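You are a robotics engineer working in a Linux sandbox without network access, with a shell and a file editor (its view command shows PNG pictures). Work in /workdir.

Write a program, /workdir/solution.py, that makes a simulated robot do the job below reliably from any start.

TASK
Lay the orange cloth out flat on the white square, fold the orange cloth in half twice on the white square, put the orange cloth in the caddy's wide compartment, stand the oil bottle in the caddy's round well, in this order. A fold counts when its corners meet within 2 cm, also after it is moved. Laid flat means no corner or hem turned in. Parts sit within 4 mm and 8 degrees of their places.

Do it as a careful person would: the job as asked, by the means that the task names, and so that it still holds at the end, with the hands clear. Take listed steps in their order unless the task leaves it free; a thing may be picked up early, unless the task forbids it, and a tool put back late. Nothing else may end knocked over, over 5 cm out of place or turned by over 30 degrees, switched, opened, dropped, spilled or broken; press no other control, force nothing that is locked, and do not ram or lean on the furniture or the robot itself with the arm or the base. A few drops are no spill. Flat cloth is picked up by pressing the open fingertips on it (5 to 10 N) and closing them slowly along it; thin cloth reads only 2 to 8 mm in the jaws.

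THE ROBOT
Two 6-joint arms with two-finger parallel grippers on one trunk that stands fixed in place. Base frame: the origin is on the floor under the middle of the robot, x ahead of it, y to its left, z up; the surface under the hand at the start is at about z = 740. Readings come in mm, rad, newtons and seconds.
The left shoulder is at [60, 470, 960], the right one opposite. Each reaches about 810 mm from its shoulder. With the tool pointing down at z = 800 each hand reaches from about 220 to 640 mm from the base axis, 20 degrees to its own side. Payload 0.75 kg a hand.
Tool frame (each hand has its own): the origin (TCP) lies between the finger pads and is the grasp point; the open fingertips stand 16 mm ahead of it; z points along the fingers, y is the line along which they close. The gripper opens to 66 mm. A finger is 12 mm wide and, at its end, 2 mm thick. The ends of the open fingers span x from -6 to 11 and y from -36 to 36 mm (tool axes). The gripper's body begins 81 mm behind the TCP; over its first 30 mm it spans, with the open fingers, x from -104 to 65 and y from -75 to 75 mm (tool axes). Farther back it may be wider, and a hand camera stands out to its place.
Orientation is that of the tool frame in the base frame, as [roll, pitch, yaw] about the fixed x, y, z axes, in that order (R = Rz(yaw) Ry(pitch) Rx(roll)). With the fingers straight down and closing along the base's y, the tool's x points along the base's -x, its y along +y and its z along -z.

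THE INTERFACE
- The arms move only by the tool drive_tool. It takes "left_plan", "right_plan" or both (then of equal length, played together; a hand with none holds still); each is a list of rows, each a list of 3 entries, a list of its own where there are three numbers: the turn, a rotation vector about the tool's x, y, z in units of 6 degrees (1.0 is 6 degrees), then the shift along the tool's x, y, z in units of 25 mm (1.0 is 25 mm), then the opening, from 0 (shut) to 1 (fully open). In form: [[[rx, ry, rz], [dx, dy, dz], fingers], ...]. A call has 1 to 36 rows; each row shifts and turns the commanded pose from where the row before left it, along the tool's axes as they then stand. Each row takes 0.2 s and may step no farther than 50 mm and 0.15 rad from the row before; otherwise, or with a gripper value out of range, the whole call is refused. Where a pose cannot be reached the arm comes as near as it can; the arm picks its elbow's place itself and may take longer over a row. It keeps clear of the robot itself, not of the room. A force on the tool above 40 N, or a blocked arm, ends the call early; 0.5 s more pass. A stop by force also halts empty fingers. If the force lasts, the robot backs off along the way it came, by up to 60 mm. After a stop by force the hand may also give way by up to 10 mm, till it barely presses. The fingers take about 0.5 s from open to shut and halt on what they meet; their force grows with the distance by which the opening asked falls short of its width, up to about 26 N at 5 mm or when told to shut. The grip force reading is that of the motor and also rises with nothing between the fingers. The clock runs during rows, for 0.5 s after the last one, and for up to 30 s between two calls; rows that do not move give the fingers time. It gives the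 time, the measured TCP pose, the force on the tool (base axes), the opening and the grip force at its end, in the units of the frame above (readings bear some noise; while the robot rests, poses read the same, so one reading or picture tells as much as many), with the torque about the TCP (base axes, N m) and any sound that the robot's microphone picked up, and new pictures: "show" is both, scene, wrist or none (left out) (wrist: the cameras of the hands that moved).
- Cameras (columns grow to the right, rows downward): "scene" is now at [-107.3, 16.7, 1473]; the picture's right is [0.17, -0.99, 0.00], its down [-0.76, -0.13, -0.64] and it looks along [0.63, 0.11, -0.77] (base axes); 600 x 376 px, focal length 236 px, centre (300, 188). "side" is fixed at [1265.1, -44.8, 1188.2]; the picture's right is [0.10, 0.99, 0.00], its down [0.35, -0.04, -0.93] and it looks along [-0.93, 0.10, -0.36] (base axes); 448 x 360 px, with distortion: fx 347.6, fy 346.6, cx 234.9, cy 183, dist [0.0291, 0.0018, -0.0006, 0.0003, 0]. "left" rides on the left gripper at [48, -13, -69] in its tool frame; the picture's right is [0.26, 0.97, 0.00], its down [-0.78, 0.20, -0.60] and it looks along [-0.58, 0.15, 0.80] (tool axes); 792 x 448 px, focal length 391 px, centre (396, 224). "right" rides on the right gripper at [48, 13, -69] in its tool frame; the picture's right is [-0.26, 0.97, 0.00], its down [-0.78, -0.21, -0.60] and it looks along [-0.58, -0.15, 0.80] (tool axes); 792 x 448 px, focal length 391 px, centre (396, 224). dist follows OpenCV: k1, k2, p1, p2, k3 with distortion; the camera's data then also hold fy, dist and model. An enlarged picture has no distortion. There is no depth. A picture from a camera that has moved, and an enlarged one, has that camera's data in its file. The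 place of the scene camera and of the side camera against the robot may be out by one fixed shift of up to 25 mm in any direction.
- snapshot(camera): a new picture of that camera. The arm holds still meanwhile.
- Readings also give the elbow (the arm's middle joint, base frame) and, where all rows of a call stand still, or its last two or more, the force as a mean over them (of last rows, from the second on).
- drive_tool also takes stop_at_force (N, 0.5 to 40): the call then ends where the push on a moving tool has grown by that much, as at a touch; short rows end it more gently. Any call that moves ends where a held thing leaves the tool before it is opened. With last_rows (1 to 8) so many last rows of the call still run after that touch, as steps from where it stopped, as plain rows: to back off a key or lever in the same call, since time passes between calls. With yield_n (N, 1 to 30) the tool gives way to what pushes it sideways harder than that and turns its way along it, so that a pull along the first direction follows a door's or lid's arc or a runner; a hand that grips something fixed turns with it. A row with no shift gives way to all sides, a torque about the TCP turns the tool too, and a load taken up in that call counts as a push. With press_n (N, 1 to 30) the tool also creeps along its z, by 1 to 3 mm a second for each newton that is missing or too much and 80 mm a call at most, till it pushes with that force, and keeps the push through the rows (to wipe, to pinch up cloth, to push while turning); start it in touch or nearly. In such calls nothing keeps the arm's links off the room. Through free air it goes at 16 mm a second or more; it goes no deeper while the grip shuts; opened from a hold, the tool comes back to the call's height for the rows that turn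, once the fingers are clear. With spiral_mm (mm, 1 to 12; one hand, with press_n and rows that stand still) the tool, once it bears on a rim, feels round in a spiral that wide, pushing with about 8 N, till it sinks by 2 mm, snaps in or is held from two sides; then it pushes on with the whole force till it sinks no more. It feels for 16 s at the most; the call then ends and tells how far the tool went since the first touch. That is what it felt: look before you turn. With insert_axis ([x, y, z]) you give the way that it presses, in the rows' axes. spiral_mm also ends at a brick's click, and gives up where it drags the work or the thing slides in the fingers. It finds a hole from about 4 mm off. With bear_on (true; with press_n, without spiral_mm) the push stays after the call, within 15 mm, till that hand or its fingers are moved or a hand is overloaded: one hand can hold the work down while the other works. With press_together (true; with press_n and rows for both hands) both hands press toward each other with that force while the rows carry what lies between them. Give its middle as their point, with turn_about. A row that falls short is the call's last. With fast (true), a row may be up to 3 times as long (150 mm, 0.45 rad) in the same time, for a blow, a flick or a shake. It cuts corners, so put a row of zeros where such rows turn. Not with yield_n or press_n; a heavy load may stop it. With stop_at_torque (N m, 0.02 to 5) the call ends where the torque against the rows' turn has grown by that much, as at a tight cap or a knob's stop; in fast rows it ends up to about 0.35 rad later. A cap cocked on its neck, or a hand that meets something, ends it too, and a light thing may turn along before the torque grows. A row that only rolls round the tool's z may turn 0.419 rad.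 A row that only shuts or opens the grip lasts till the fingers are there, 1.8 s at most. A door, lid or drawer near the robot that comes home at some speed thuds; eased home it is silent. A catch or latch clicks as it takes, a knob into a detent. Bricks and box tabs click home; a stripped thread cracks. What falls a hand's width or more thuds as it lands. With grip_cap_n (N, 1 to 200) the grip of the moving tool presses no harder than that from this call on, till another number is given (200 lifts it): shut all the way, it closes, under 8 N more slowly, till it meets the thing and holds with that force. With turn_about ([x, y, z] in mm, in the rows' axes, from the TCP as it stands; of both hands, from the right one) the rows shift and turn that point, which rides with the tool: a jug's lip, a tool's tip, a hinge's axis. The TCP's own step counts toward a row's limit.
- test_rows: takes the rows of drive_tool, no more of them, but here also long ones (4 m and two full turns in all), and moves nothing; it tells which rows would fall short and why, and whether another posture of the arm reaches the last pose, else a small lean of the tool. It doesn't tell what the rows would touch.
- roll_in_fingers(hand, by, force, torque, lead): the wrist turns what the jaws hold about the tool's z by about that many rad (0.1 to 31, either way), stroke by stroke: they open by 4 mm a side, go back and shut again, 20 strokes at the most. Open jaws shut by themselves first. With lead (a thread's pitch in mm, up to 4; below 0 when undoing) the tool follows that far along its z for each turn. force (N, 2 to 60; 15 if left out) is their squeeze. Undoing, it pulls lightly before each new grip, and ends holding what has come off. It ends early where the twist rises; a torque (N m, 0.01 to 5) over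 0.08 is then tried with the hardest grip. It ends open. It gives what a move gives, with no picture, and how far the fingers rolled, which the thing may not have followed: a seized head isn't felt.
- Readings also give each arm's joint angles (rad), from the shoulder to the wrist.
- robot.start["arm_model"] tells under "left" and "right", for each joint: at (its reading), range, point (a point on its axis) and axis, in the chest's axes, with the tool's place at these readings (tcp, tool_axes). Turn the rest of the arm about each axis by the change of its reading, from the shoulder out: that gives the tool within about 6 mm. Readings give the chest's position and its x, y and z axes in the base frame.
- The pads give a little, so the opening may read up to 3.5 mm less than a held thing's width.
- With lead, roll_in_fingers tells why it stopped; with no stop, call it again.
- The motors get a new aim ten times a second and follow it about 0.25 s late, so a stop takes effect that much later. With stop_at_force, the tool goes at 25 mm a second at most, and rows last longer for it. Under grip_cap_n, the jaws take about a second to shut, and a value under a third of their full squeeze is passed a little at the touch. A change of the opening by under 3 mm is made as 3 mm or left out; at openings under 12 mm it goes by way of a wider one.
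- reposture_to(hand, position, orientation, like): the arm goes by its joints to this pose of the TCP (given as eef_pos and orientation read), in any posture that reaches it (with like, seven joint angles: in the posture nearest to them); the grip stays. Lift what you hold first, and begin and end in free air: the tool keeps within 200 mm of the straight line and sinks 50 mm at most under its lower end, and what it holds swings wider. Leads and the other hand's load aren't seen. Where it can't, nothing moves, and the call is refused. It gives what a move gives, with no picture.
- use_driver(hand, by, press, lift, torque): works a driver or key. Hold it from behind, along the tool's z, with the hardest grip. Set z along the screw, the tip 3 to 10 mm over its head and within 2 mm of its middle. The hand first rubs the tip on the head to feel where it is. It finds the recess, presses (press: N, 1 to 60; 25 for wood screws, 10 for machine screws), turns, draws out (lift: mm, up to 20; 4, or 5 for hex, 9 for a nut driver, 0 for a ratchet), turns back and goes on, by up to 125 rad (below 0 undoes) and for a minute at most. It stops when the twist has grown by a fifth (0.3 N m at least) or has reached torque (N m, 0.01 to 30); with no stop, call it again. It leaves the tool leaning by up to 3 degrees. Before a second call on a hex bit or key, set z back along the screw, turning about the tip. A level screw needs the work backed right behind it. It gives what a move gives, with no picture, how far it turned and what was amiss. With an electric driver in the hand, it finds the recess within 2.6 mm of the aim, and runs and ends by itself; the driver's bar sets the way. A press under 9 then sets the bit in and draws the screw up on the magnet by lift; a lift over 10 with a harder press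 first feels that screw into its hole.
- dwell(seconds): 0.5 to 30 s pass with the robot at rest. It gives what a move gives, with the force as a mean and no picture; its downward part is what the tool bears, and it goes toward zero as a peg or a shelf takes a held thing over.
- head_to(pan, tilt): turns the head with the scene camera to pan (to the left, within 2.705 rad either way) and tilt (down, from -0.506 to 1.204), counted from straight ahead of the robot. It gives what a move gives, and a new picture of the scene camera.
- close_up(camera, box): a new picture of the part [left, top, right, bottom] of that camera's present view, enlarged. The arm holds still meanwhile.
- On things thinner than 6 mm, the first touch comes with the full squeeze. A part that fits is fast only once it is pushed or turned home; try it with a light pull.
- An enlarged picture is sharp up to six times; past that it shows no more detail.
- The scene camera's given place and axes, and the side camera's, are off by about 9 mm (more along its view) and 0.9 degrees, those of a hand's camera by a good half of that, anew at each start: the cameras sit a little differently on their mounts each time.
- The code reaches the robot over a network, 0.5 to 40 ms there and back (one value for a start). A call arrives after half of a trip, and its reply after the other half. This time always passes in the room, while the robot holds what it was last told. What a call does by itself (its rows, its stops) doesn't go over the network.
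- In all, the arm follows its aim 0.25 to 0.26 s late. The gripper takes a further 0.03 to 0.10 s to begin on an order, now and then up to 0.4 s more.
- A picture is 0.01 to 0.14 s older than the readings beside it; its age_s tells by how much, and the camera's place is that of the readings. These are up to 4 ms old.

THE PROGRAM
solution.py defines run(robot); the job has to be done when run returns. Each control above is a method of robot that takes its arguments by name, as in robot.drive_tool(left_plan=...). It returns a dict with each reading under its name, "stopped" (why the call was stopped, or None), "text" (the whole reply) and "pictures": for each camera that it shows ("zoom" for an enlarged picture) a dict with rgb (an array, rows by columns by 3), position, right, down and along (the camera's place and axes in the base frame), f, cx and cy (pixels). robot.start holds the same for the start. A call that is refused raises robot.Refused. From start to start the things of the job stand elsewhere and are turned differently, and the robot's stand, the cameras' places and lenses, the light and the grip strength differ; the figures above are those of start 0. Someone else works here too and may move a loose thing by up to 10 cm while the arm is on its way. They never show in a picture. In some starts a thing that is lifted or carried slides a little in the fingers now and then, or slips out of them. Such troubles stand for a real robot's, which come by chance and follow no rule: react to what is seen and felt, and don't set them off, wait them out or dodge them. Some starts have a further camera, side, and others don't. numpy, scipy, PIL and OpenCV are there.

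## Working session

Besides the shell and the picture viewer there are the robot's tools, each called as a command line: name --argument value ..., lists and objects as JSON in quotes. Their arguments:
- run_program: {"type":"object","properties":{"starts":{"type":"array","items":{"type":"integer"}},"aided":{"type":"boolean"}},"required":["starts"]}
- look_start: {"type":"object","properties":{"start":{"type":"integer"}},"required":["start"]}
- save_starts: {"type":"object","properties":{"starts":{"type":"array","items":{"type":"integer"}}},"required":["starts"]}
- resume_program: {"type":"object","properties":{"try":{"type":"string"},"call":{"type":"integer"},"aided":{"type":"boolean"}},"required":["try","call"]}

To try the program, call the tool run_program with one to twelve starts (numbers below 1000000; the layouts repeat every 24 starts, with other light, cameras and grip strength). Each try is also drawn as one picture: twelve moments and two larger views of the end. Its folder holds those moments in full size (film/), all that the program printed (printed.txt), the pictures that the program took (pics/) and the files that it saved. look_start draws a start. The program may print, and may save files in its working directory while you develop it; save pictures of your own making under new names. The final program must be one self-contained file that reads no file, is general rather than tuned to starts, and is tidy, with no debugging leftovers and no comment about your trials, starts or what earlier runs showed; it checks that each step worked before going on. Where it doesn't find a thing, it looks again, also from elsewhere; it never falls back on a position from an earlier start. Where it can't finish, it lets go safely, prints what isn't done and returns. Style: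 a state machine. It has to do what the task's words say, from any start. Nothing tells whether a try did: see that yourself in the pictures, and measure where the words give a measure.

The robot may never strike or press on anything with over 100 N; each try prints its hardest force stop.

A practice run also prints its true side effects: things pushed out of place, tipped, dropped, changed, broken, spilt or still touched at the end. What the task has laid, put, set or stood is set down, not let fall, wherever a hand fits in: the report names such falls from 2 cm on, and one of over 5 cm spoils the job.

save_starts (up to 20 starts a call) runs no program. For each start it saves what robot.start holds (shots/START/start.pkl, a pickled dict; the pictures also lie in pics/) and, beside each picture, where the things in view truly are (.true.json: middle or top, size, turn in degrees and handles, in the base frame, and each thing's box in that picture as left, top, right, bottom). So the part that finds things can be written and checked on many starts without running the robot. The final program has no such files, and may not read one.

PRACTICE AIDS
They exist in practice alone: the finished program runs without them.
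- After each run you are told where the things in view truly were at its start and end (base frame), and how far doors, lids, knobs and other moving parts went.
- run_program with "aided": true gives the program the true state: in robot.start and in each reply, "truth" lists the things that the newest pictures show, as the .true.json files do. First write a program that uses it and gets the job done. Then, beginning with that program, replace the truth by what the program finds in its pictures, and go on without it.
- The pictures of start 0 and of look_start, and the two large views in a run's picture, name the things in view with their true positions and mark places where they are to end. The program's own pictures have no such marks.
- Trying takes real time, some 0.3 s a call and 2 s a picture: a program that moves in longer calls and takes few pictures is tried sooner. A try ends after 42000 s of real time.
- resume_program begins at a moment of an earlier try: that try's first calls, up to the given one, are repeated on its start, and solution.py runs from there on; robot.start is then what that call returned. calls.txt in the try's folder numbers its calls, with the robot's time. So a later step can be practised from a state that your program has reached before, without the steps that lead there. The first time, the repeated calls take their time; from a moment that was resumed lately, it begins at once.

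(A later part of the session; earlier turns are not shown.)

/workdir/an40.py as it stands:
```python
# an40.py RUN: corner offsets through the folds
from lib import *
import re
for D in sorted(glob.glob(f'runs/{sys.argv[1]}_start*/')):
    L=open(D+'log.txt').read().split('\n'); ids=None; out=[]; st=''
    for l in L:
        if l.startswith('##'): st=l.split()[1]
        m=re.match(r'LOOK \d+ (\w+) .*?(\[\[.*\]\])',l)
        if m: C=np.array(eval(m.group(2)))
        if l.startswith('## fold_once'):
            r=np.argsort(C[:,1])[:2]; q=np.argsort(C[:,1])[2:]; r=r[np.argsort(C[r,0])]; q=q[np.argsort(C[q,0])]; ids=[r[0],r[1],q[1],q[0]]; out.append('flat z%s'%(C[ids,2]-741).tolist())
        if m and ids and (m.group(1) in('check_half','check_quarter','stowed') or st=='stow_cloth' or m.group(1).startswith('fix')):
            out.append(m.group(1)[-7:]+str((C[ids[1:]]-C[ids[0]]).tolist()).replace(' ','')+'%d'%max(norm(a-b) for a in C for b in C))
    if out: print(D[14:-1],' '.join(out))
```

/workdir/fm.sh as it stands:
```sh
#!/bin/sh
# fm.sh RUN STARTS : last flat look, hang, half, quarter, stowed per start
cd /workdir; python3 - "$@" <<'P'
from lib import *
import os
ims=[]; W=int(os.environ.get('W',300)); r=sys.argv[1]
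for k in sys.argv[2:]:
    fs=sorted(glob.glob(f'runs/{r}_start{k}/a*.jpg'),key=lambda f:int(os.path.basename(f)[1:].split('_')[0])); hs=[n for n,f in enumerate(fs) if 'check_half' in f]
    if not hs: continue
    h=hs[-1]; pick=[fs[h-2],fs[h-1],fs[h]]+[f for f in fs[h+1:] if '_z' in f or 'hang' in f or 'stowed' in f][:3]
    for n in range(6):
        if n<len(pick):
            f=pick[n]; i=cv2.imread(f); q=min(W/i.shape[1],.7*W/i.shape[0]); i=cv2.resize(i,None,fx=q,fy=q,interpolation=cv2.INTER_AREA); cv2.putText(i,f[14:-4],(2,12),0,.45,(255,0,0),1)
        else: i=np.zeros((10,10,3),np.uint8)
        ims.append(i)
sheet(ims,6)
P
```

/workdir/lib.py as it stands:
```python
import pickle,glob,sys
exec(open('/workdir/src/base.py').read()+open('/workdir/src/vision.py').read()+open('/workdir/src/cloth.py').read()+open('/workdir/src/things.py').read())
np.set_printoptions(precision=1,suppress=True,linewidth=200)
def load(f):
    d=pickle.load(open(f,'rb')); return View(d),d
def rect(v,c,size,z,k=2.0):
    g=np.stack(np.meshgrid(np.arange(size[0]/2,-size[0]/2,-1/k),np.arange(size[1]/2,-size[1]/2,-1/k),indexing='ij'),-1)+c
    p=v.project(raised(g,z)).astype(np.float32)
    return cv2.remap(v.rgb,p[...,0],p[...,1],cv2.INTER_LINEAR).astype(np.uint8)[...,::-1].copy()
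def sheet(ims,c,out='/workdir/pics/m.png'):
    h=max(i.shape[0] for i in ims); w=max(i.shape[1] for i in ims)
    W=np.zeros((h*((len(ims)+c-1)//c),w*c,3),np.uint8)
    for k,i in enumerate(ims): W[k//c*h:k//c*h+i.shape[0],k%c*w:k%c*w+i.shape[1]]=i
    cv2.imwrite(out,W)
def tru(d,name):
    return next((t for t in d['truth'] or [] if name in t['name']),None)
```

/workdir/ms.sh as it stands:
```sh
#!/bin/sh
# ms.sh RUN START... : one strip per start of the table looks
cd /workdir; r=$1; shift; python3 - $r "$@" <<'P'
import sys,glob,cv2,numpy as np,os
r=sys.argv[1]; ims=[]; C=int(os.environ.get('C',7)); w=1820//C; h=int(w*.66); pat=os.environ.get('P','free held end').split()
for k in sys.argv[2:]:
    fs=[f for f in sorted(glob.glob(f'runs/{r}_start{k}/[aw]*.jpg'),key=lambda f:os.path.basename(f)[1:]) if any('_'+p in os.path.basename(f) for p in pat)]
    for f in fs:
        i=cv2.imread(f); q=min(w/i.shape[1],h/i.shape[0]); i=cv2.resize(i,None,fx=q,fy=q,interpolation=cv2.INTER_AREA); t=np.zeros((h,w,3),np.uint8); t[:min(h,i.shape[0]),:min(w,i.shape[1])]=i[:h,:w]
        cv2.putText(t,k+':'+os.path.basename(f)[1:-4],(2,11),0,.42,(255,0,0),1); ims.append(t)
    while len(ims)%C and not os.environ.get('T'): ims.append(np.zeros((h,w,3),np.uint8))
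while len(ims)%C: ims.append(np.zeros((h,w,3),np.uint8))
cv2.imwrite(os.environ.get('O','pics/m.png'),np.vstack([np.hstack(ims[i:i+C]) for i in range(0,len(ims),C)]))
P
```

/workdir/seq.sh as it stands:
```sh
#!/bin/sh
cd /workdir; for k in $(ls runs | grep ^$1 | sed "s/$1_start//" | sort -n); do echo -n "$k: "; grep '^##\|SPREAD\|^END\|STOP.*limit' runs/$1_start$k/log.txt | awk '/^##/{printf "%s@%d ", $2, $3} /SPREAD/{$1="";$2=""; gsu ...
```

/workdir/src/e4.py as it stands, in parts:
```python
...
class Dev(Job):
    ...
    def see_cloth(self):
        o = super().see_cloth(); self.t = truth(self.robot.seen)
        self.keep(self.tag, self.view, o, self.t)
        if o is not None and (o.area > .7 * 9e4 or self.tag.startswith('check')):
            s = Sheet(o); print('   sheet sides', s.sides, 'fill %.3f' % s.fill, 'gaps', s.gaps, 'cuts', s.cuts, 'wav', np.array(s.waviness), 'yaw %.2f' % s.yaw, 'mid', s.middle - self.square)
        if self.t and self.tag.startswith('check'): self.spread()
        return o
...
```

run_program --starts '[35,29,34,39,44,30,31,33,36,38,45,46]' --aided true

```text
start 35: the program ran to its end; ended at 286 s after 181 calls; force stops 0; side effects: none; picture: runs/044_start35/film.png
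truly, at the start (base frame, mm): orange cloth middle [500.0, -407.0, 759.0], its own corners [[553.0, -402.0, 741.0], [499.0, -300.0, 741.0], [449.0, -411.0, 776.0], [479.0, -518.0, 741.0]], 26% lying open; white square top [500.0, -90.0, 740.0], turned -90.0 degrees; caddy's wide compartment top [475.0, 240.0, 746.0], turned -90.0 degrees; brown oil bottle middle [464.0, 423.0, 797.0], turned -123.0 degrees; wooden care caddy middle [500.0, 240.0, 760.0], turned -90.0 degrees
truly, at the end (base frame, mm): orange cloth middle [472.0, 256.0, 750.0], its own corners [[545.0, 184.0, 748.0], [542.0, 186.0, 747.0], [554.0, 195.0, 756.0], [545.0, 181.0, 754.0]], 27% lying open; white square top [500.0, -90.0, 740.0], turned -90.0 degrees; caddy's wide compartment top [476.0, 248.0, 746.0], turned -88.0 degrees; brown oil bottle middle [604.0, 253.0, 803.0], turned -137.0 degrees

start 29: the program ran to its end; ended at 408 s after 247 calls; force stops 0; side effects: ck cloth is still touched; picture: runs/044_start29/film.png
truly, at the start (base frame, mm): orange cloth middle [518.0, -290.0, 761.0], its own corners [[554.0, -300.0, 741.0], [523.0, -195.0, 744.0], [572.0, -290.0, 769.0], [472.0, -413.0, 741.0]], 21% lying open; white square top [500.0, 110.0, 740.0], turned -90.0 degrees; caddy's wide compartment top [475.0, 440.0, 746.0], turned -90.0 degrees; brown oil bottle middle [514.0, 602.0, 797.0], turned -68.0 degrees; wooden care caddy middle [500.0, 440.0, 760.0], turned -90.0 degrees
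truly, at the end (base frame, mm): orange cloth middle [560.0, 8.0, 746.0], its own corners [[430.0, -34.0, 741.0], [605.0, -175.0, 750.0], [427.0, 56.0, 741.0], [598.0, 174.0, 741.0]], 51% lying open; white square top [500.0, 110.0, 740.0], turned -90.0 degrees; caddy's wide compartment top [475.0, 440.0, 746.0], turned -90.0 degrees; brown oil bottle middle [514.0, 602.0, 797.0], turned -68.0 degrees; wooden care caddy middle [500.0, 440.0, 760.0], turned -90.0 degrees; cutlery insert leaflet middle [731.0, 170.0, 558.0], turned -90.0 degrees

start 34: the program ran to its end; ended at 384 s after 248 calls; force stops 0; side effects: none; picture: runs/044_start34/film.png
truly, at the start (base frame, mm): orange cloth middle [535.0, -362.0, 762.0], its own corners [[576.0, -358.0, 741.0], [517.0, -273.0, 741.0], [608.0, -326.0, 783.0], [471.0, -487.0, 741.0]], 22% lying open; white square top [600.0, 10.0, 740.0], turned -90.0 degrees; caddy's wide compartment top [575.0, 340.0, 746.0], turned -90.0 degrees; brown oil bottle middle [597.0, 520.0, 797.0], turned -93.0 degrees
truly, at the end (base frame, mm): orange cloth middle [575.0, 354.0, 750.0], its own corners [[635.0, 271.0, 747.0], [637.0, 284.0, 764.0], [643.0, 280.0, 747.0], [641.0, 285.0, 757.0]], 26% lying open; white square top [600.0, 10.0, 740.0], turned -90.0 degrees; caddy's wide compartment top [576.0, 340.0, 746.0], turned -90.0 degrees; brown oil bottle middle [703.0, 341.0, 803.0], turned -111.0 degrees

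start 39: the program ran to its end; ended at 204 s after 135 calls; force stops 0; side effects: none; picture: runs/044_start39/film.png
truly, at the start (base frame, mm): orange cloth middle [441.0, -340.0, 759.0], its own corners [[483.0, -342.0, 741.0], [428.0, -242.0, 741.0], [504.0, -328.0, 779.0], [363.0, -446.0, 741.0]], 21% lying open; white square top [400.0, 10.0, 740.0], turned -90.0 degrees; caddy's wide compartment top [375.0, 340.0, 746.0], turned -90.0 degrees; brown oil bottle middle [386.0, 507.0, 797.0], turned -117.0 degrees; wooden care caddy middle [400.0, 340.0, 760.0], turned -90.0 degrees
truly, at the end (base frame, mm): orange cloth middle [369.0, 359.0, 750.0], its own corners [[442.0, 287.0, 754.0], [439.0, 283.0, 754.0], [443.0, 288.0, 759.0], [442.0, 289.0, 747.0]], 26% lying open; white square top [400.0, 10.0, 740.0], turned -90.0 degrees; caddy's wide compartment top [375.0, 340.0, 746.0], turned -90.0 degrees; brown oil bottle middle [501.0, 339.0, 803.0], turned -140.0 degrees; wooden care caddy middle [400.0, 340.0, 760.0], turned -90.0 degrees

start 44: the program ran to its end; ended at 407 s after 264 calls; force stops 0; side effects: ck cloth is still touched; picture: runs/044_start44/film.png
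truly, at the start (base frame, mm): orange cloth middle [537.0, -344.0, 764.0], its own corners [[583.0, -349.0, 741.0], [553.0, -247.0, 741.0], [600.0, -309.0, 781.0], [504.0, -446.0, 741.0]], 20% lying open; white square top [550.0, 60.0, 740.0], turned -90.0 degrees; caddy's wide compartment top [525.0, 390.0, 746.0], turned -90.0 degrees; brown oil bottle middle [501.0, 539.0, 797.0], turned -88.0 degrees; wooden care caddy middle [550.0, 390.0, 760.0], turned -90.0 degrees
truly, at the end (base frame, mm): orange cloth middle [555.0, 39.0, 748.0], its own corners [[405.0, 80.0, 741.0], [624.0, 200.0, 744.0], [445.0, 40.0, 741.0], [589.0, -130.0, 743.0]], 48% lying open; white square top [550.0, 60.0, 740.0], turned -90.0 degrees; caddy's wide compartment top [525.0, 390.0, 746.0], turned -90.0 degrees; brown oil bottle middle [501.0, 539.0, 797.0], turned -88.0 degrees; wooden care caddy middle [550.0, 390.0, 760.0], turned -90.0 degrees

start 30: the program ran to its end; ended at 265 s after 181 calls; force stops 0; side effects: none; picture: runs/044_start30/film.png
truly, at the start (base frame, mm): orange cloth middle [511.0, -379.0, 759.0], its own corners [[560.0, -370.0, 741.0], [484.0, -304.0, 741.0], [477.0, -313.0, 806.0], [458.0, -516.0, 741.0]], 25% lying open; white square top [500.0, 10.0, 740.0], turned -90.0 degrees; caddy's wide compartment top [475.0, 340.0, 746.0], turned -90.0 degrees; brown oil bottle middle [506.0, 508.0, 797.0], turned -90.0 degrees; wooden care caddy middle [500.0, 340.0, 760.0], turned -90.0 degrees
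truly, at the end (base frame, mm): orange cloth middle [474.0, 357.0, 750.0], its own corners [[551.0, 291.0, 747.0], [553.0, 293.0, 755.0], [553.0, 288.0, 755.0], [551.0, 288.0, 753.0]], 26% lying open; white square top [500.0, 10.0, 740.0], turned -90.0 degrees; caddy's wide compartment top [475.0, 340.0, 746.0], turned -90.0 degrees; brown oil bottle middle [603.0, 340.0, 803.0], turned -114.0 degrees

start 31: the program ran to its end; ended at 301 s after 186 calls; force stops 0; side effects: none; picture: runs/044_start31/film.png
truly, at the start (base frame, mm): orange cloth middle [457.0, -335.0, 760.0], its own corners [[511.0, -348.0, 741.0], [453.0, -252.0, 742.0], [395.0, -275.0, 799.0], [393.0, -444.0, 741.0]], 25% lying open; white square top [450.0, 60.0, 740.0], turned -90.0 degrees; caddy's wide compartment top [425.0, 390.0, 746.0], turned -90.0 degrees; brown oil bottle middle [419.0, 572.0, 797.0], turned -117.0 degrees; wooden care caddy middle [450.0, 390.0, 760.0], turned -90.0 degrees
truly, at the end (base frame, mm): orange cloth middle [423.0, 387.0, 750.0], its own corners [[495.0, 312.0, 749.0], [494.0, 338.0, 763.0], [491.0, 311.0, 747.0], [490.0, 310.0, 748.0]], 28% lying open; white square top [450.0, 60.0, 740.0], turned -90.0 degrees; caddy's wide compartment top [425.0, 390.0, 746.0], turned -90.0 degrees; brown oil bottle middle [553.0, 391.0, 803.0], turned -143.0 degrees; wooden care caddy middle [450.0, 390.0, 760.0], turned -90.0 degrees

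start 33: the program ran to its end; ended at 431 s after 276 calls; force stops 0; side effects: none; picture: runs/044_start33/film.png
truly, at the start (base frame, mm): orange cloth middle [476.0, -310.0, 761.0], its own corners [[512.0, -328.0, 741.0], [482.0, -206.0, 742.0], [535.0, -262.0, 770.0], [392.0, -409.0, 741.0]], 21% lying open; white square top [550.0, 60.0, 740.0], turned -90.0 degrees; caddy's wide compartment top [525.0, 390.0, 746.0], turned -90.0 degrees; brown oil bottle middle [563.0, 564.0, 797.0], turned -68.0 degrees; wooden care caddy middle [550.0, 390.0, 760.0], turned -90.0 degrees
truly, at the end (base frame, mm): orange cloth middle [518.0, 403.0, 751.0], its own corners [[600.0, 331.0, 766.0], [576.0, 356.0, 761.0], [575.0, 329.0, 748.0], [606.0, 334.0, 747.0]], 28% lying open; white square top [550.0, 60.0, 740.0], turned -90.0 degrees; caddy's wide compartment top [525.0, 390.0, 746.0], turned -90.0 degrees; brown oil bottle middle [651.0, 390.0, 803.0], turned -87.0 degrees

start 36: the program ran to its end; ended at 416 s after 268 calls; force stops 0; side effects: none; picture: runs/044_start36/film.png
truly, at the start (base frame, mm): orange cloth middle [587.0, -316.0, 760.0], its own corners [[631.0, -327.0, 741.0], [594.0, -217.0, 741.0], [642.0, -306.0, 763.0], [489.0, -402.0, 741.0]], 22% lying open; white square top [600.0, 10.0, 740.0], turned -90.0 degrees; caddy's wide compartment top [575.0, 340.0, 746.0], turned -90.0 degrees; brown oil bottle middle [567.0, 528.0, 797.0], turned -84.0 degrees
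truly, at the end (base frame, mm): orange cloth middle [569.0, 347.0, 751.0], its own corners [[618.0, 257.0, 749.0], [631.0, 265.0, 747.0], [652.0, 288.0, 758.0], [643.0, 286.0, 756.0]], 28% lying open; white square top [600.0, 10.0, 740.0], turned -90.0 degrees; caddy's wide compartment top [576.0, 340.0, 746.0], turned -90.0 degrees; brown oil bottle middle [703.0, 341.0, 803.0], turned -105.0 degrees

start 38: the program ran to its end; ended at 192 s after 124 calls; force stops 0; side effects: none; picture: runs/044_start38/film.png
truly, at the start (base frame, mm): orange cloth middle [504.0, -298.0, 760.0], its own corners [[549.0, -288.0, 741.0], [474.0, -231.0, 741.0], [510.0, -263.0, 827.0], [447.0, -435.0, 742.0]], 25% lying open; white square top [500.0, 10.0, 740.0], turned -90.0 degrees; caddy's wide compartment top [475.0, 340.0, 746.0], turned -90.0 degrees; brown oil bottle middle [491.0, 498.0, 797.0], turned -75.0 degrees
truly, at the end (base frame, mm): orange cloth middle [469.0, 354.0, 750.0], its own corners [[534.0, 278.0, 754.0], [538.0, 276.0, 758.0], [545.0, 290.0, 755.0], [534.0, 282.0, 751.0]], 27% lying open; white square top [500.0, 10.0, 740.0], turned -90.0 degrees; caddy's wide compartment top [474.0, 340.0, 746.0], turned -90.0 degrees; brown oil bottle middle [601.0, 341.0, 803.0], turned -92.0 degrees

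start 45: the program ran to its end; ended at 286 s after 183 calls; force stops 0; side effects: none; picture: runs/044_start45/film.png
truly, at the start (base frame, mm): orange cloth middle [429.0, -349.0, 761.0], its own corners [[471.0, -359.0, 741.0], [425.0, -254.0, 741.0], [488.0, -318.0, 756.0], [384.0, -457.0, 743.0]], 19% lying open; white square top [400.0, 10.0, 740.0], turned -90.0 degrees; caddy's wide compartment top [375.0, 340.0, 746.0], turned -90.0 degrees; brown oil bottle middle [368.0, 504.0, 797.0], turned -94.0 degrees; wooden care caddy middle [400.0, 340.0, 760.0], turned -90.0 degrees
truly, at the end (base frame, mm): orange cloth middle [371.0, 360.0, 750.0], its own corners [[450.0, 298.0, 748.0], [445.0, 313.0, 763.0], [452.0, 291.0, 757.0], [451.0, 295.0, 750.0]], 27% lying open; white square top [400.0, 10.0, 740.0], turned -90.0 degrees; caddy's wide compartment top [374.0, 340.0, 746.0], turned -90.0 degrees; brown oil bottle middle [500.0, 341.0, 803.0], turned -121.0 degrees; wooden care caddy middle [399.0, 340.0, 760.0], turned -90.0 degrees

start 46: the program ran to its end; ended at 179 s after 118 calls; force stops 0; side effects: none; picture: runs/044_start46/film.png
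truly, at the start (base frame, mm): orange cloth middle [500.0, -410.0, 763.0], its own corners [[546.0, -429.0, 741.0], [493.0, -331.0, 741.0], [545.0, -390.0, 782.0], [485.0, -514.0, 741.0]], 20% lying open; white square top [500.0, 10.0, 740.0], turned -90.0 degrees; caddy's wide compartment top [475.0, 340.0, 746.0], turned -90.0 degrees; brown oil bottle middle [510.0, 513.0, 797.0], turned -81.0 degrees
truly, at the end (base frame, mm): orange cloth middle [474.0, 350.0, 750.0], its own corners [[547.0, 275.0, 748.0], [545.0, 277.0, 747.0], [547.0, 280.0, 756.0], [544.0, 273.0, 756.0]], 27% lying open; white square top [500.0, 10.0, 740.0], turned -90.0 degrees; caddy's wide compartment top [475.0, 340.0, 746.0], turned -90.0 degrees; brown oil bottle middle [603.0, 341.0, 803.0], turned -101.0 degrees
```

```bash
cd /workdir; ./seq.sh 044; python3 an40.py 044
```

```text
29: tip@20 t apex@55 LAY hem@79 LAY hem@102 LAY tip@124 t drop_anchor@147 tip@149 t apex@184 LAY smooth@206 smooth@224 hem@234 LAY tip@256 tip@275 t drop_anchor@295 tip@297 t drop_anchor@314 tip@317 t apex@351 LAY hem@374 tip@374 t END
30: tip@19 t apex@55 LAY smooth@78 tug@96 tug@103 hem@110 LAY smooth@129 tug@147 tug@154 fold_once@161 fold_twice@179 [7,9,295,296,297,298] quarter@191 [3,4,6,7,7,11] spine@195 stow_cloth@204 stowed@211 [2,5,5,6,8,8] [2,5,5,6,8,8] bottle@214 carry_bottle@223 leave_bottle@228 bottle@235 bottle@237 carry_bottle@246 insert_bottle@254 leave_bottle@260 bottle@262 END
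31: tip@20 tip@35 t apex@70 LAY smooth@96 smooth@115 hem@123 LAY smooth@143 smooth@162 hem@174 LAY smooth@200 fold_once@218 fold_twice@235 [6,23,295,301,311,317] quarter@247 [3,5,5,22,22,24] spine@251 stow_cloth@260 stowed@268 [1,4,5,29,31,32] [1,4,5,29,31,32] bottle@270 carry_bottle@280 insert_bottle@289 leave_bottle@295 bottle@298 END
33: tip@19 tip@42 t drop_anchor@59 tip@61 t apex@95 LAY smooth@117 smooth@136 hem@143 LAY smooth@167 hem@186 LAY smooth@206 hem@224 LAY smooth@243 hem@261 LAY smooth@274 hem@292 LAY smooth@313 tug@331 smooth@339 fold_once@348 fold_twice@364 [32,39,297,300,316,322] quarter@376 [19,25,31,32,33,34] spine@381 stow_cloth@390 stowed@398 [20,29,31,32,35,40] [20,29,31,32,35,40] bottle@400 carry_bottle@410 insert_bottle@418 leave_bottle@424 bottle@428 END
34: tip@18 t drop_anchor@37 tip@39 t tip@72 t apex@106 LAY hem@129 LAY hem@149 LAY smooth@170 smooth@188 hem@198 LAY smooth@211 smooth@230 hem@239 LAY smooth@259 tug@277 fold_once@286 fold_twice@304 [11,14,302,308,308,314] quarter@315 [11,13,17,19,24,25] spine@320 quarter@330 [11,13,17,19,24,25] spine@334 stow_cloth@342 stowed@350 [7,10,11,17,18,21] [7,10,11,17,18,21] bottle@353 carry_bottle@362 insert_bottle@371 leave_bottle@378 bottle@381 END
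35: tip@20 tip@45 tip@59 t apex@93 LAY smooth@118 smooth@137 hem@150 LAY smooth@175 tug@193 fold_once@201 fold_twice@218 [3,19,306,308,313,315] quarter@230 [4,11,15,17,20,23] spine@234 stow_cloth@243 stowed@251 [3,6,9,16,16,17] [3,6,9,16,16,17] bottle@254 carry_bottle@264 insert_bottle@274 leave_bottle@280 bottle@283 END
36: tip@18 t apex@53 LAY tip@82 tip@97 t apex@133 LAY hem@156 LAY smooth@176 tug@195 tug@204 hem@212 hem@220 LAY smooth@240 tug@258 tug@267 hem@275 hem@283 LAY smooth@303 tug@321 fold_once@330 fold_twice@347 [13,18,300,309,312,321] quarter@359 [7,14,18,20,31,37] spine@364 stow_cloth@373 stowed@381 [9,15,25,33,38,46] [9,15,25,33,38,46] bottle@383 carry_bottle@393 insert_bottle@403 leave_bottle@409 bottle@412 END
38: tip@20 t apex@56 LAY smooth@83 tug@102 fold_once@109 fold_twice@125 [3,21,284,285,291,292] quarter@136 [3,4,5,20,20,22] spine@141 stow_cloth@150 stowed@158 [5,6,10,14,15,16] [5,6,10,14,15,16] bottle@160 carry_bottle@170 insert_bottle@180 leave_bottle@186 bottle@189 END
39: tip@19 t drop_anchor@37 tip@39 t apex@72 LAY smooth@94 tug@113 fold_once@120 fold_twice@137 [3,21,285,286,295,296] quarter@149 [7,11,13,20,26,27] spine@154 stow_cloth@163 stowed@171 [5,5,7,8,9,12] [5,5,7,8,9,12] bottle@173 carry_bottle@182 insert_bottle@192 leave_bottle@198 bottle@201 END
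44: tip@19 t apex@54 LAY hem@77 LAY hem@97 LAY hem@110 LAY smooth@131 tug@149 tug@157 hem@165 LAY smooth@184 tug@203 tug@212 hem@219 LAY smooth@239 tug@257 tug@265 hem@273 hem@282 LAY tip@310 t apex@345 LAY tip@372 t END
45: tip@19 tip@34 t drop_anchor@52 tip@54 t apex@88 LAY hem@113 LAY smooth@138 hem@154 LAY smooth@178 tug@196 fold_once@205 fold_twice@220 [5,24,280,283,297,300] quarter@232 [1,12,12,18,19,23] spine@237 stow_cloth@245 stowed@253 [4,8,11,21,23,24] [4,8,11,21,23,24] bottle@255 carry_bottle@264 insert_bottle@274 leave_bottle@280 bottle@283 END
46: tip@20 t apex@53 LAY smooth@79 fold_once@97 fold_twice@115 [3,5,313,314,314,315] quarter@126 [2,4,8,9,10,11] spine@131 stow_cloth@139 stowed@146 [3,7,8,9,9,9] [3,7,8,9,9,9] bottle@149 carry_bottle@158 insert_bottle@167 leave_bottle@173 bottle@176 END
30 flat z[0, 7, 5, 0] ck_half[[2,2,7],[4,297,4],[-3,298,-2]]298 quarter[[1,-2,4],[1,-9,7],[2,-3,7]]11 hang[[1,-1,5],[0,-7,8],[0,0,8]]10 stowed[[0,-3,6],[2,-3,8],[2,2,8]]8
31 flat z[9, 0, 6, 7] ck_half[[3,6,1],[5,317,10],[-9,301,0]]317 quarter[[1,3,1],[4,0,4],[1,17,18]]24 hang[[2,3,1],[5,1,3],[3,25,17]]30 stowed[[-1,-1,1],[4,1,2],[3,27,16]]32
33 flat z[0, 0, 3, 8] ck_half[[32,6,-3],[16,322,1],[-16,300,-3]]322 quarter[[32,4,-1],[27,-5,16],[6,21,13]]34 hang[[32,5,-1],[27,-1,17],[6,28,13]]37 stowed[[32,5,-1],[26,2,18],[1,27,13]]40
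34 flat z[4, 7, 8, 6] ck_half[[3,6,9],[3,308,13],[0,314,0]]314 quarter[[2,6,9],[-7,-16,0],[-2,-2,19]]25 quarter[[2,7,9],[-6,-16,0],[-2,-1,19]]25 hang[[1,7,10],[-8,-13,0],[-3,2,18]]24 stowed[[-2,4,10],[-7,-9,0],[-5,4,17]]21
35 flat z[7, 0, 7, 0] ck_half[[3,-2,0],[-1,306,23],[-2,313,5]]315 quarter[[3,-3,1],[-2,-23,1],[9,-11,6]]23 hang[[2,-3,1],[-2,-14,4],[11,-1,7]]18 stowed[[3,-2,1],[3,-5,7],[12,9,9]]17
36 flat z[8, 0, 0, 2] ck_half[[-16,-9,1],[1,300,1],[-1,312,7]]321 quarter[[-17,-7,0],[9,8,8],[16,7,11]]37 hang[[-15,-7,1],[10,13,8],[17,12,11]]38 stowed[[-13,-8,2],[12,21,9],[21,23,11]]46
38 flat z[0, 9, 2, 0] ck_half[[17,-7,11],[19,284,6],[17,285,4]]292 quarter[[17,-11,3],[18,-13,5],[18,-8,6]]22 hang[[17,-11,3],[18,-13,5],[16,-3,7]]22 stowed[[1,-4,3],[5,-6,7],[12,8,4]]16
39 flat z[10, 11, 0, 1] ck_half[[13,-10,14],[15,285,0],[12,286,0]]296 quarter[[16,-12,5],[12,-24,2],[13,-22,9]]27 hang[[17,-12,6],[11,-21,3],[12,-17,10]]23 stowed[[0,-2,7],[-3,-6,7],[1,-1,12]]12
45 flat z[0, 0, 0, 8] ck_half[[3,3,3],[8,300,-4],[-10,283,-4]]300 quarter[[1,1,1],[0,-10,7],[-4,12,15]]23 hang[[1,1,1],[0,-7,9],[-5,19,15]]27 stowed[[2,-3,2],[3,-7,9],[-5,15,15]]24
46 flat z[8, 0, 0, 0] ck_half[[3,1,2],[-1,315,1],[-6,314,0]]315 quarter[[1,-2,1],[-3,-8,7],[-2,-4,9]]11 hang[[2,-2,1],[-3,-7,7],[-1,0,7]]10 stowed[[2,-2,1],[-1,-4,9],[2,3,9]]9
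```

```bash
cd /workdir && ./fm.sh 044 34 31 33 36 45 35 38 46
```

```text
(no output)
```

View /workdir/pics/m.png

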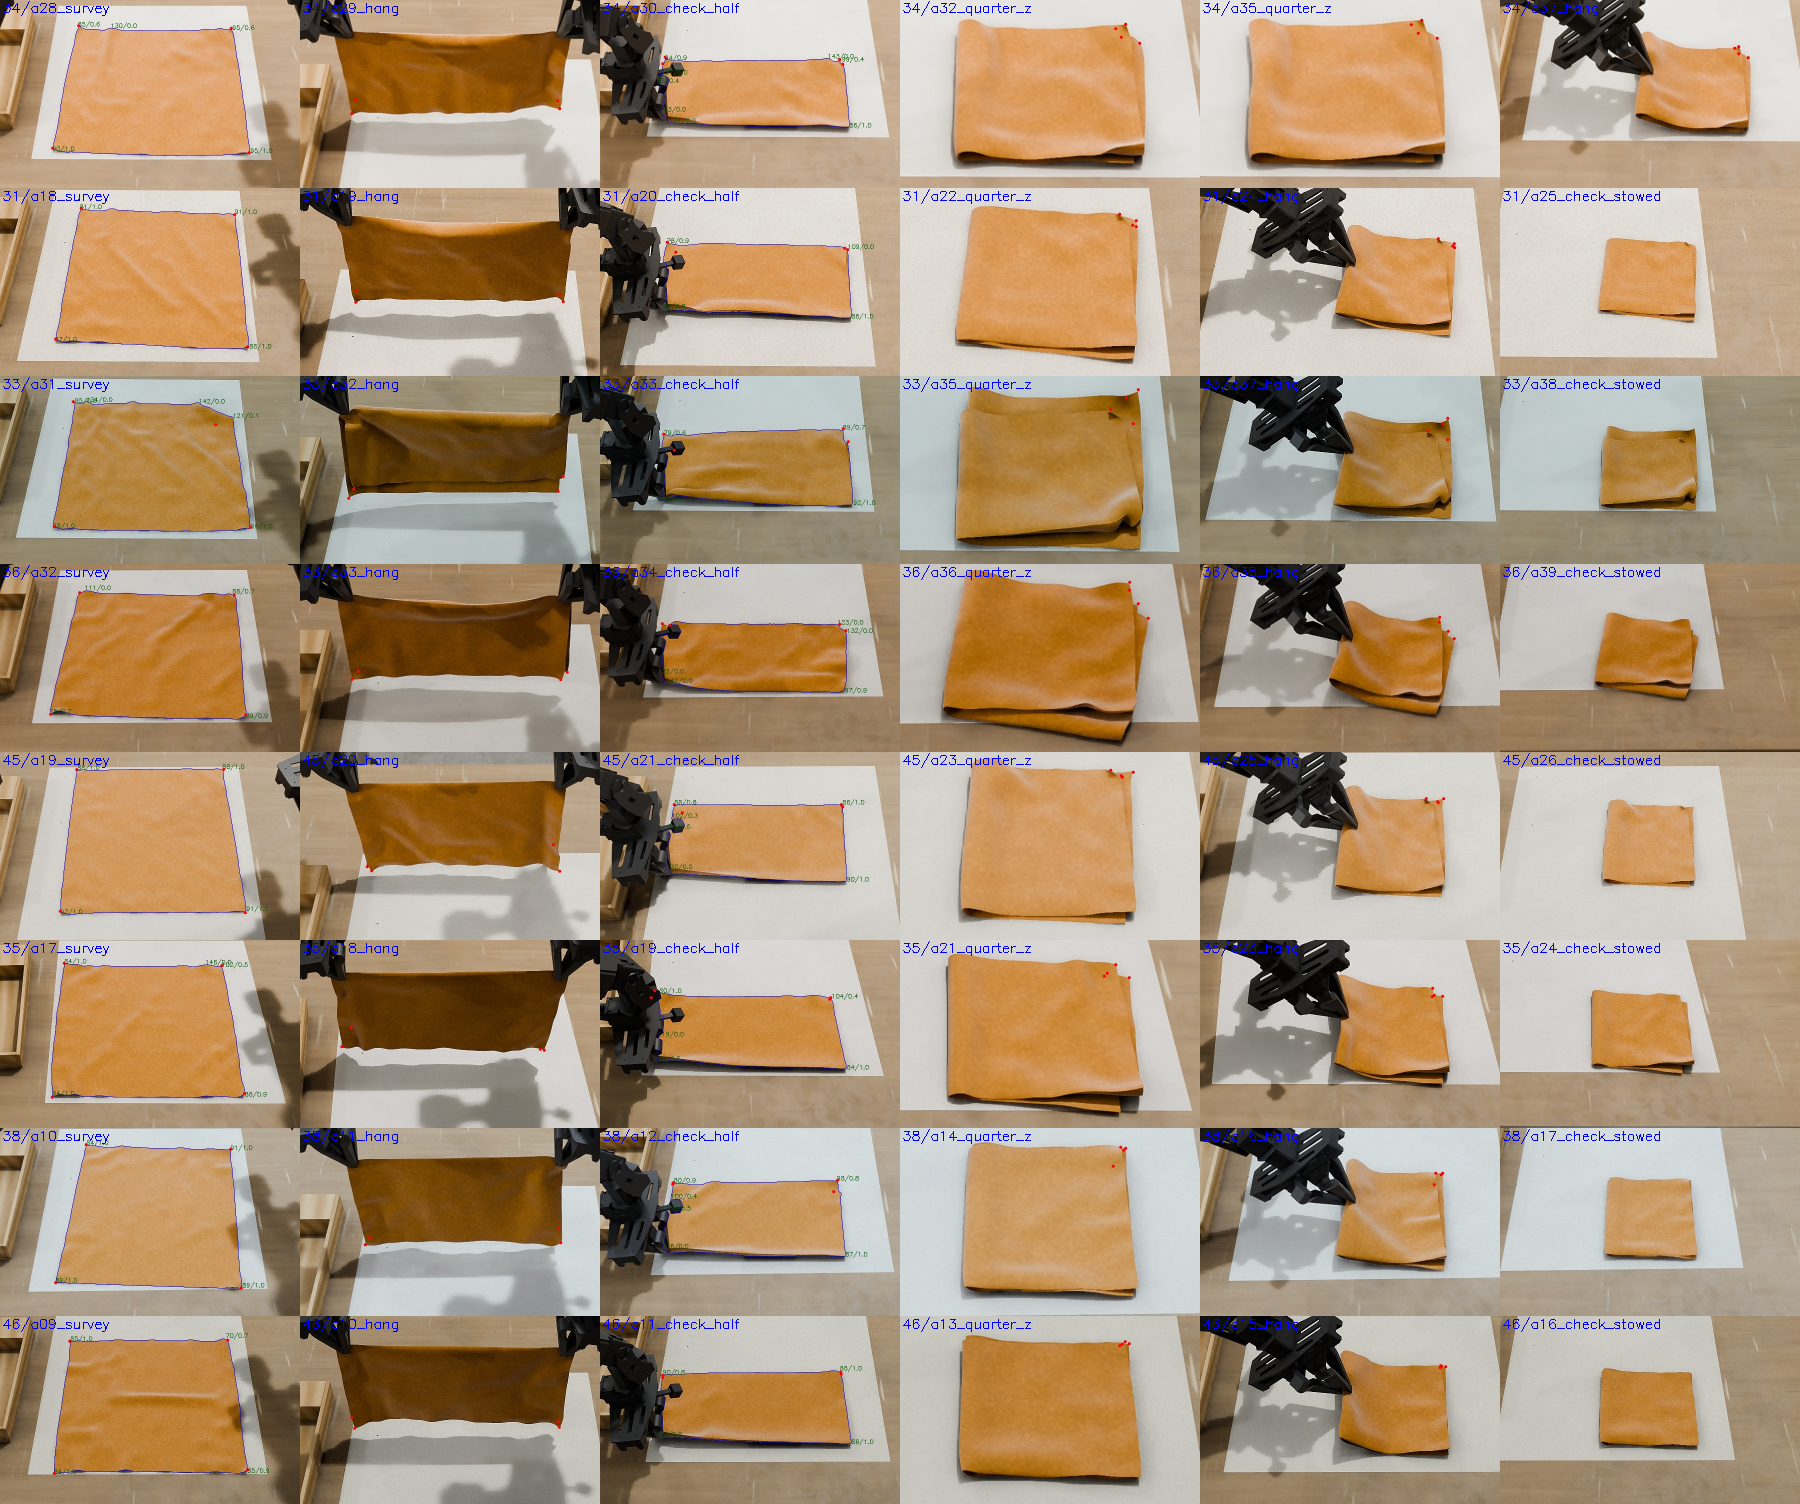

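```bash
cd /workdir && C=8 P="survey" ./ms.sh 044 44 36 33; for k in 44 36 33; do echo == $k; grep -A1 "LOOK.*survey" runs/044_start$k/log.txt | grep -v "^--" | sed 's/\[\[.*\]\]//; s/real.*//' | paste - - | sed 's/  */ /g; s/sheet sides//' | cut -c1-200 | tail -12; done
```

```text
== 44
LOOK 15 survey area 1.02 (0.99, 757.0) 	  [318.7 286.2 322.9 292.2] fill 0.998 gaps [6.2 6.3 5.3 8.1] cuts [7.2 2.8 1.8 9.1] wav [0.6 7.6 2.1 4.3] yaw 0.04 mid [-31.7 -25.7]
LOOK 16 survey area 1.02 (1.0, 757.0) 	  [320. 288.6 314.6 292.8] fill 0.996 gaps [7.2 6.6 4.5 5. ] cuts [8.1 3.1 1.6 5.9] wav [0.8 7.7 1.4 3.6] yaw 0.01 mid [-26.9 -24.4]
LOOK 18 survey area 1.03 (1.0, 756.0) 	  [324. 291.9 306.5 295.2] fill 0.993 gaps [ 0.6 13.7 0.2 15.2] cuts [ 0.6 12.3 2.6 17.6] wav [0.6 1.3 1.3 1.8] yaw 0.00 mid [-84.6 -10.1]
LOOK 19 survey area 1.01 (0.99, 752.0) 	  [317.5 287.4 301.1 290. ] fill 0.993 gaps [-0.2 7.6 -1.3 2.6] cuts [0.1 7.1 1.6 2.1] wav [1.2 2. 1.6 2.7] yaw 0.00 mid [-85.8 -10.3]
LOOK 20 survey area 1.02 (0.99, 750.0) 	  [320.1 284.5 304.7 293.5] fill 0.996 gaps [-1.5 7. -1.7 5.4] cuts [0.6 5.1 2.7 2.3] wav [0.7 3.8 0.9 3.4] yaw -0.03 mid [-31.4 -11. ]
LOOK 21 survey area 1.02 (0.98, 751.0) 	  [322.8 285.3 306.1 293.2] fill 0.997 gaps [-1.1 7.8 -0.7 5.1] cuts [0.1 5. 1.8 4.7] wav [0.8 4.9 0.9 1.7] yaw -0.05 mid [-28.1 -10.9]
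LOOK 23 survey area 1.03 (1.0, 753.0) 	  [310.7 295. 321.2 297.7] fill 0.994 gaps [17.1 -0. 6.5 7.2] cuts [18.1 0.5 3. 6. ] wav [0.6 1. 0.7 2.8] yaw -0.00 mid [-88.1 -32.2]
LOOK 24 survey area 1.01 (0.98, 756.0) 	  [302.7 285.6 316.6 292.6] fill 0.994 gaps [ 9.2 -3.5 4.8 -0.2] cuts [12.2 1.3 1.3 1.6] wav [1.6 3.1 1.7 1.7] yaw -0.01 mid [-88.1 -32.8]
LOOK 25 survey area 1.01 (0.99, 756.0) 	  [306.1 281.8 320.7 294.9] fill 1.000 gaps [12.3 -4.6 5.3 0. ] cuts [11.7 1.3 1.8 2.1] wav [ 0.5 13.2 1. 2.2] yaw 0.04 mid [-32.6 -25.7]
LOOK 26 survey area 1.01 (0.98, 756.0) 	  [305. 280.4 320.6 295.1] fill 0.998 gaps [12. -4.1 6.2 1.3] cuts [12.6 1.4 2.7 3.5] wav [ 0.6 11.9 1.1 1.7] yaw 0.04 mid [-27. -25.4]
LOOK 29 survey area 0.61 (0.58, 777.0) 	## take_tip 310.4 call 206
LOOK 36 survey area 0.42 (0.41, 770.0) 	## take_tip 372.0 call 244
== 36
LOOK 16 survey area 0.87 (0.85, 782.0) 	  [243. 305.5 296. 278.2] fill 0.997 gaps [ 7.1 6. -0.6 6.5] cuts [ 6.1 10.7 -1.2 4. ] wav [6.5 6.3 2.2 4.6] yaw -0.17 mid [-136.3 -26.1]
LOOK 18 survey area 1.02 (0.99, 750.0) 	  [305.8 307.1 286.3 318.7] fill 0.999 gaps [13.7 5.7 0.1 5. ] cuts [12.6 5.6 4.7 2.7] wav [1.8 4. 2. 1.6] yaw 0.01 mid [-125.4 -6. ]
LOOK 19 survey area 1.00 (0.98, 751.0) 	  [299.8 299.8 278.2 314.4] fill 0.999 gaps [10.3 -1.4 -1. 3.1] cuts [9.3 3.7 3.7 1.9] wav [3. 3.7 0.9 2.4] yaw 0.01 mid [-127.1 -5.7]
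LOOK 20 survey area 0.99 (0.96, 756.0) 	  [281.2 297.3 289.2 315.8] fill 1.004 gaps [ 7.1 -4. -0.6 3.2] cuts [8.3 7. 4.4 1.1] wav [ 2.3 11. 1.2 1.9] yaw -0.06 mid [-34.7 -2.9]
LOOK 21 survey area 0.98 (0.94, 759.0) 	  [276.6 289.9 290.4 315.7] fill 1.012 gaps [ 7.7 -12.2 -0.4 3.4] cuts [8.2 7.9 4.8 1.2] wav [ 1.4 16. 1.6 2. ] yaw -0.02 mid [-28.5 -4.1]
LOOK 24 survey area 1.03 (1.0, 749.0) 	  [294.7 315.3 292.7 317. ] fill 0.998 gaps [6.7 4.7 2.7 7.5] cuts [ 6.9 6.9 1.1 10.5] wav [0.8 1.8 1.5 1.6] yaw 0.03 mid [-128.6 -0.3]
LOOK 25 survey area 1.01 (0.98, 749.0) 	  [290.7 305.7 286.5 314.9] fill 0.996 gaps [2.9 2. 1.7 2.7] cuts [3.6 6. 0.3 8.1] wav [1.3 3.2 1.3 1.9] yaw 0.03 mid [-129.5 0.1]
LOOK 26 survey area 1.01 (0.98, 755.0) 	  [293.8 298.4 282.8 314.5] fill 0.998 gaps [ 2.8 2.3 -4.3 3.2] cuts [3.7 6.9 0.8 7.2] wav [ 1.8 14. 1.3 1.7] yaw 0.01 mid [-33.9 -6.5]
LOOK 27 survey area 1.01 (0.98, 756.0) 	  [296. 296.9 285.4 314.1] fill 0.998 gaps [ 2. 3.7 -2.6 3.6] cuts [3. 6.8 1.1 6.3] wav [ 1.6 13.8 0.9 2.5] yaw 0.00 mid [-28.4 -6. ]
LOOK 30 survey area 1.03 (1.0, 750.0) 	  [297.2 311.7 294.7 319.2] fill 1.001 gaps [10.5 3.2 6.2 5.9] cuts [10.6 5.9 8.8 3.2] wav [0.8 3.1 2.1 2. ] yaw 0.02 mid [-122.1 -1.5]
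LOOK 31 survey area 1.01 (0.98, 749.0) 	  [299.3 304.4 283.1 313.5] fill 0.999 gaps [5.9 6.8 0.1 0.7] cuts [7. 5.9 8.8 1.1] wav [1.7 3.9 1.1 1.8] yaw 0.03 mid [-122.8 -1.4]
LOOK 32 survey area 1.02 (0.99, 749.0) 	  [303.2 301.7 292.3 313.2] fill 1.001 gaps [4.4 8.8 2.8 1.7] cuts [6.4 5.9 8.6 0.3] wav [1.5 8.3 0.9 1.7] yaw -0.04 mid [-28.9 0.5]
== 33
LOOK 17 survey area 0.89 (0.87, 758.0) 	  [245.5 313.6 264.7 313.6] fill 0.994 gaps [7.5 3.2 5. 0.5] cuts [11.7 3.8 5.6 1.1] wav [0.5 1.9 3.1 9.5] yaw -0.05 mid [-104.1 -33.6]
LOOK 18 survey area 0.86 (0.84, 761.0) 	  [232.2 308.9 280.8 304.7] fill 1.001 gaps [-1.9 2.1 2.8 5.2] cuts [4.8 2.6 4.1 1.7] wav [1.5 2.3 2.6 8.4] yaw -0.04 mid [-112.5 -24.3]
LOOK 20 survey area 0.93 (0.88, 755.0) 	  [252.6 310.7 279.2 317.5] fill 0.995 gaps [10.4 -1. 1.8 8.5] cuts [6.9 2.7 1.3 8.8] wav [1.8 1.6 0.9 1.3] yaw -0.02 mid [-107.1 -22.6]
LOOK 21 survey area 0.90 (0.86, 755.0) 	  [249.1 296.2 269.7 311.9] fill 0.996 gaps [ 3. -6.1 -3.1 4.5] cuts [1.9 1.4 1.2 6.1] wav [1.9 5.7 1.5 1.7] yaw -0.01 mid [-106.3 -20.4]
LOOK 23 survey area 0.90 (0.88, 755.0) 	  [253.5 312.7 258.3 314.5] fill 0.994 gaps [2.1 5.1 4.4 2.1] cuts [2.9 2.8 6.4 2.6] wav [0.7 2.7 2.8 5. ] yaw -0.07 mid [-106.1 -22.7]
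LOOK 24 survey area 0.89 (0.87, 757.0) 	  [266. 308.1 255.1 305.9] fill 0.999 gaps [ 4.1 6. 2.9 -5.2] cuts [4. 2.5 5.5 2.7] wav [2.1 2.4 2.7 2.7] yaw -0.08 mid [-110.5 -22.4]
LOOK 25 survey area 0.91 (0.89, 755.0) 	  [263.2 319.2 262.7 309.2] fill 0.999 gaps [ 4.1 9. 9.7 -3.7] cuts [ 4.6 5.5 10.6 2.6] wav [0.7 2.1 1.6 1.4] yaw -0.10 mid [-108.4 -23.5]
LOOK 26 survey area 0.90 (0.87, 765.0) 	  [257.9 311. 254.6 305.8] fill 0.995 gaps [ 0.5 4.2 6.9 -8.8] cuts [3.6 1.6 7.5 2.6] wav [1.6 2.9 2.3 4.9] yaw -0.10 mid [-107.2 -23.3]
LOOK 28 survey area 1.00 (0.97, 756.0) 	  [277.1 311.5 287.5 315.3] fill 0.986 gaps [ 7.1 11.4 -6. 9.2] cuts [ 3.6 9.5 -1.9 9.8] wav [1.7 7.5 1. 1.9] yaw -0.02 mid [-98.9 -16.7]
LOOK 29 survey area 0.98 (0.95, 753.0) 	  [278. 301.8 280.4 312.1] fill 0.984 gaps [ 4.7 15.2 -7.4 3.4] cuts [ 1.6 11.7 -1.5 7.1] wav [1.8 8.6 1.7 1.9] yaw -0.02 mid [-97.5 -16.8]
LOOK 30 survey area 1.00 (0.95, 753.0) 	  [284.1 304.9 281.9 315.1] fill 0.987 gaps [ 4.2 18.2 -5.9 3.3] cuts [ 1.6 14.7 -1.4 6.9] wav [0.7 7. 1.1 1.3] yaw -0.00 mid [-32.3 -20.3]
LOOK 31 survey area 0.99 (0.95, 753.0) 	  [277.9 303.2 281.9 315.9] fill 0.986 gaps [ 4.3 15.7 -5.9 3.6] cuts [ 1.6 12.2 -1.6 6.2] wav [1.6 7.5 1.3 1.4] yaw -0.00 mid [-33.9 -19.8]
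```

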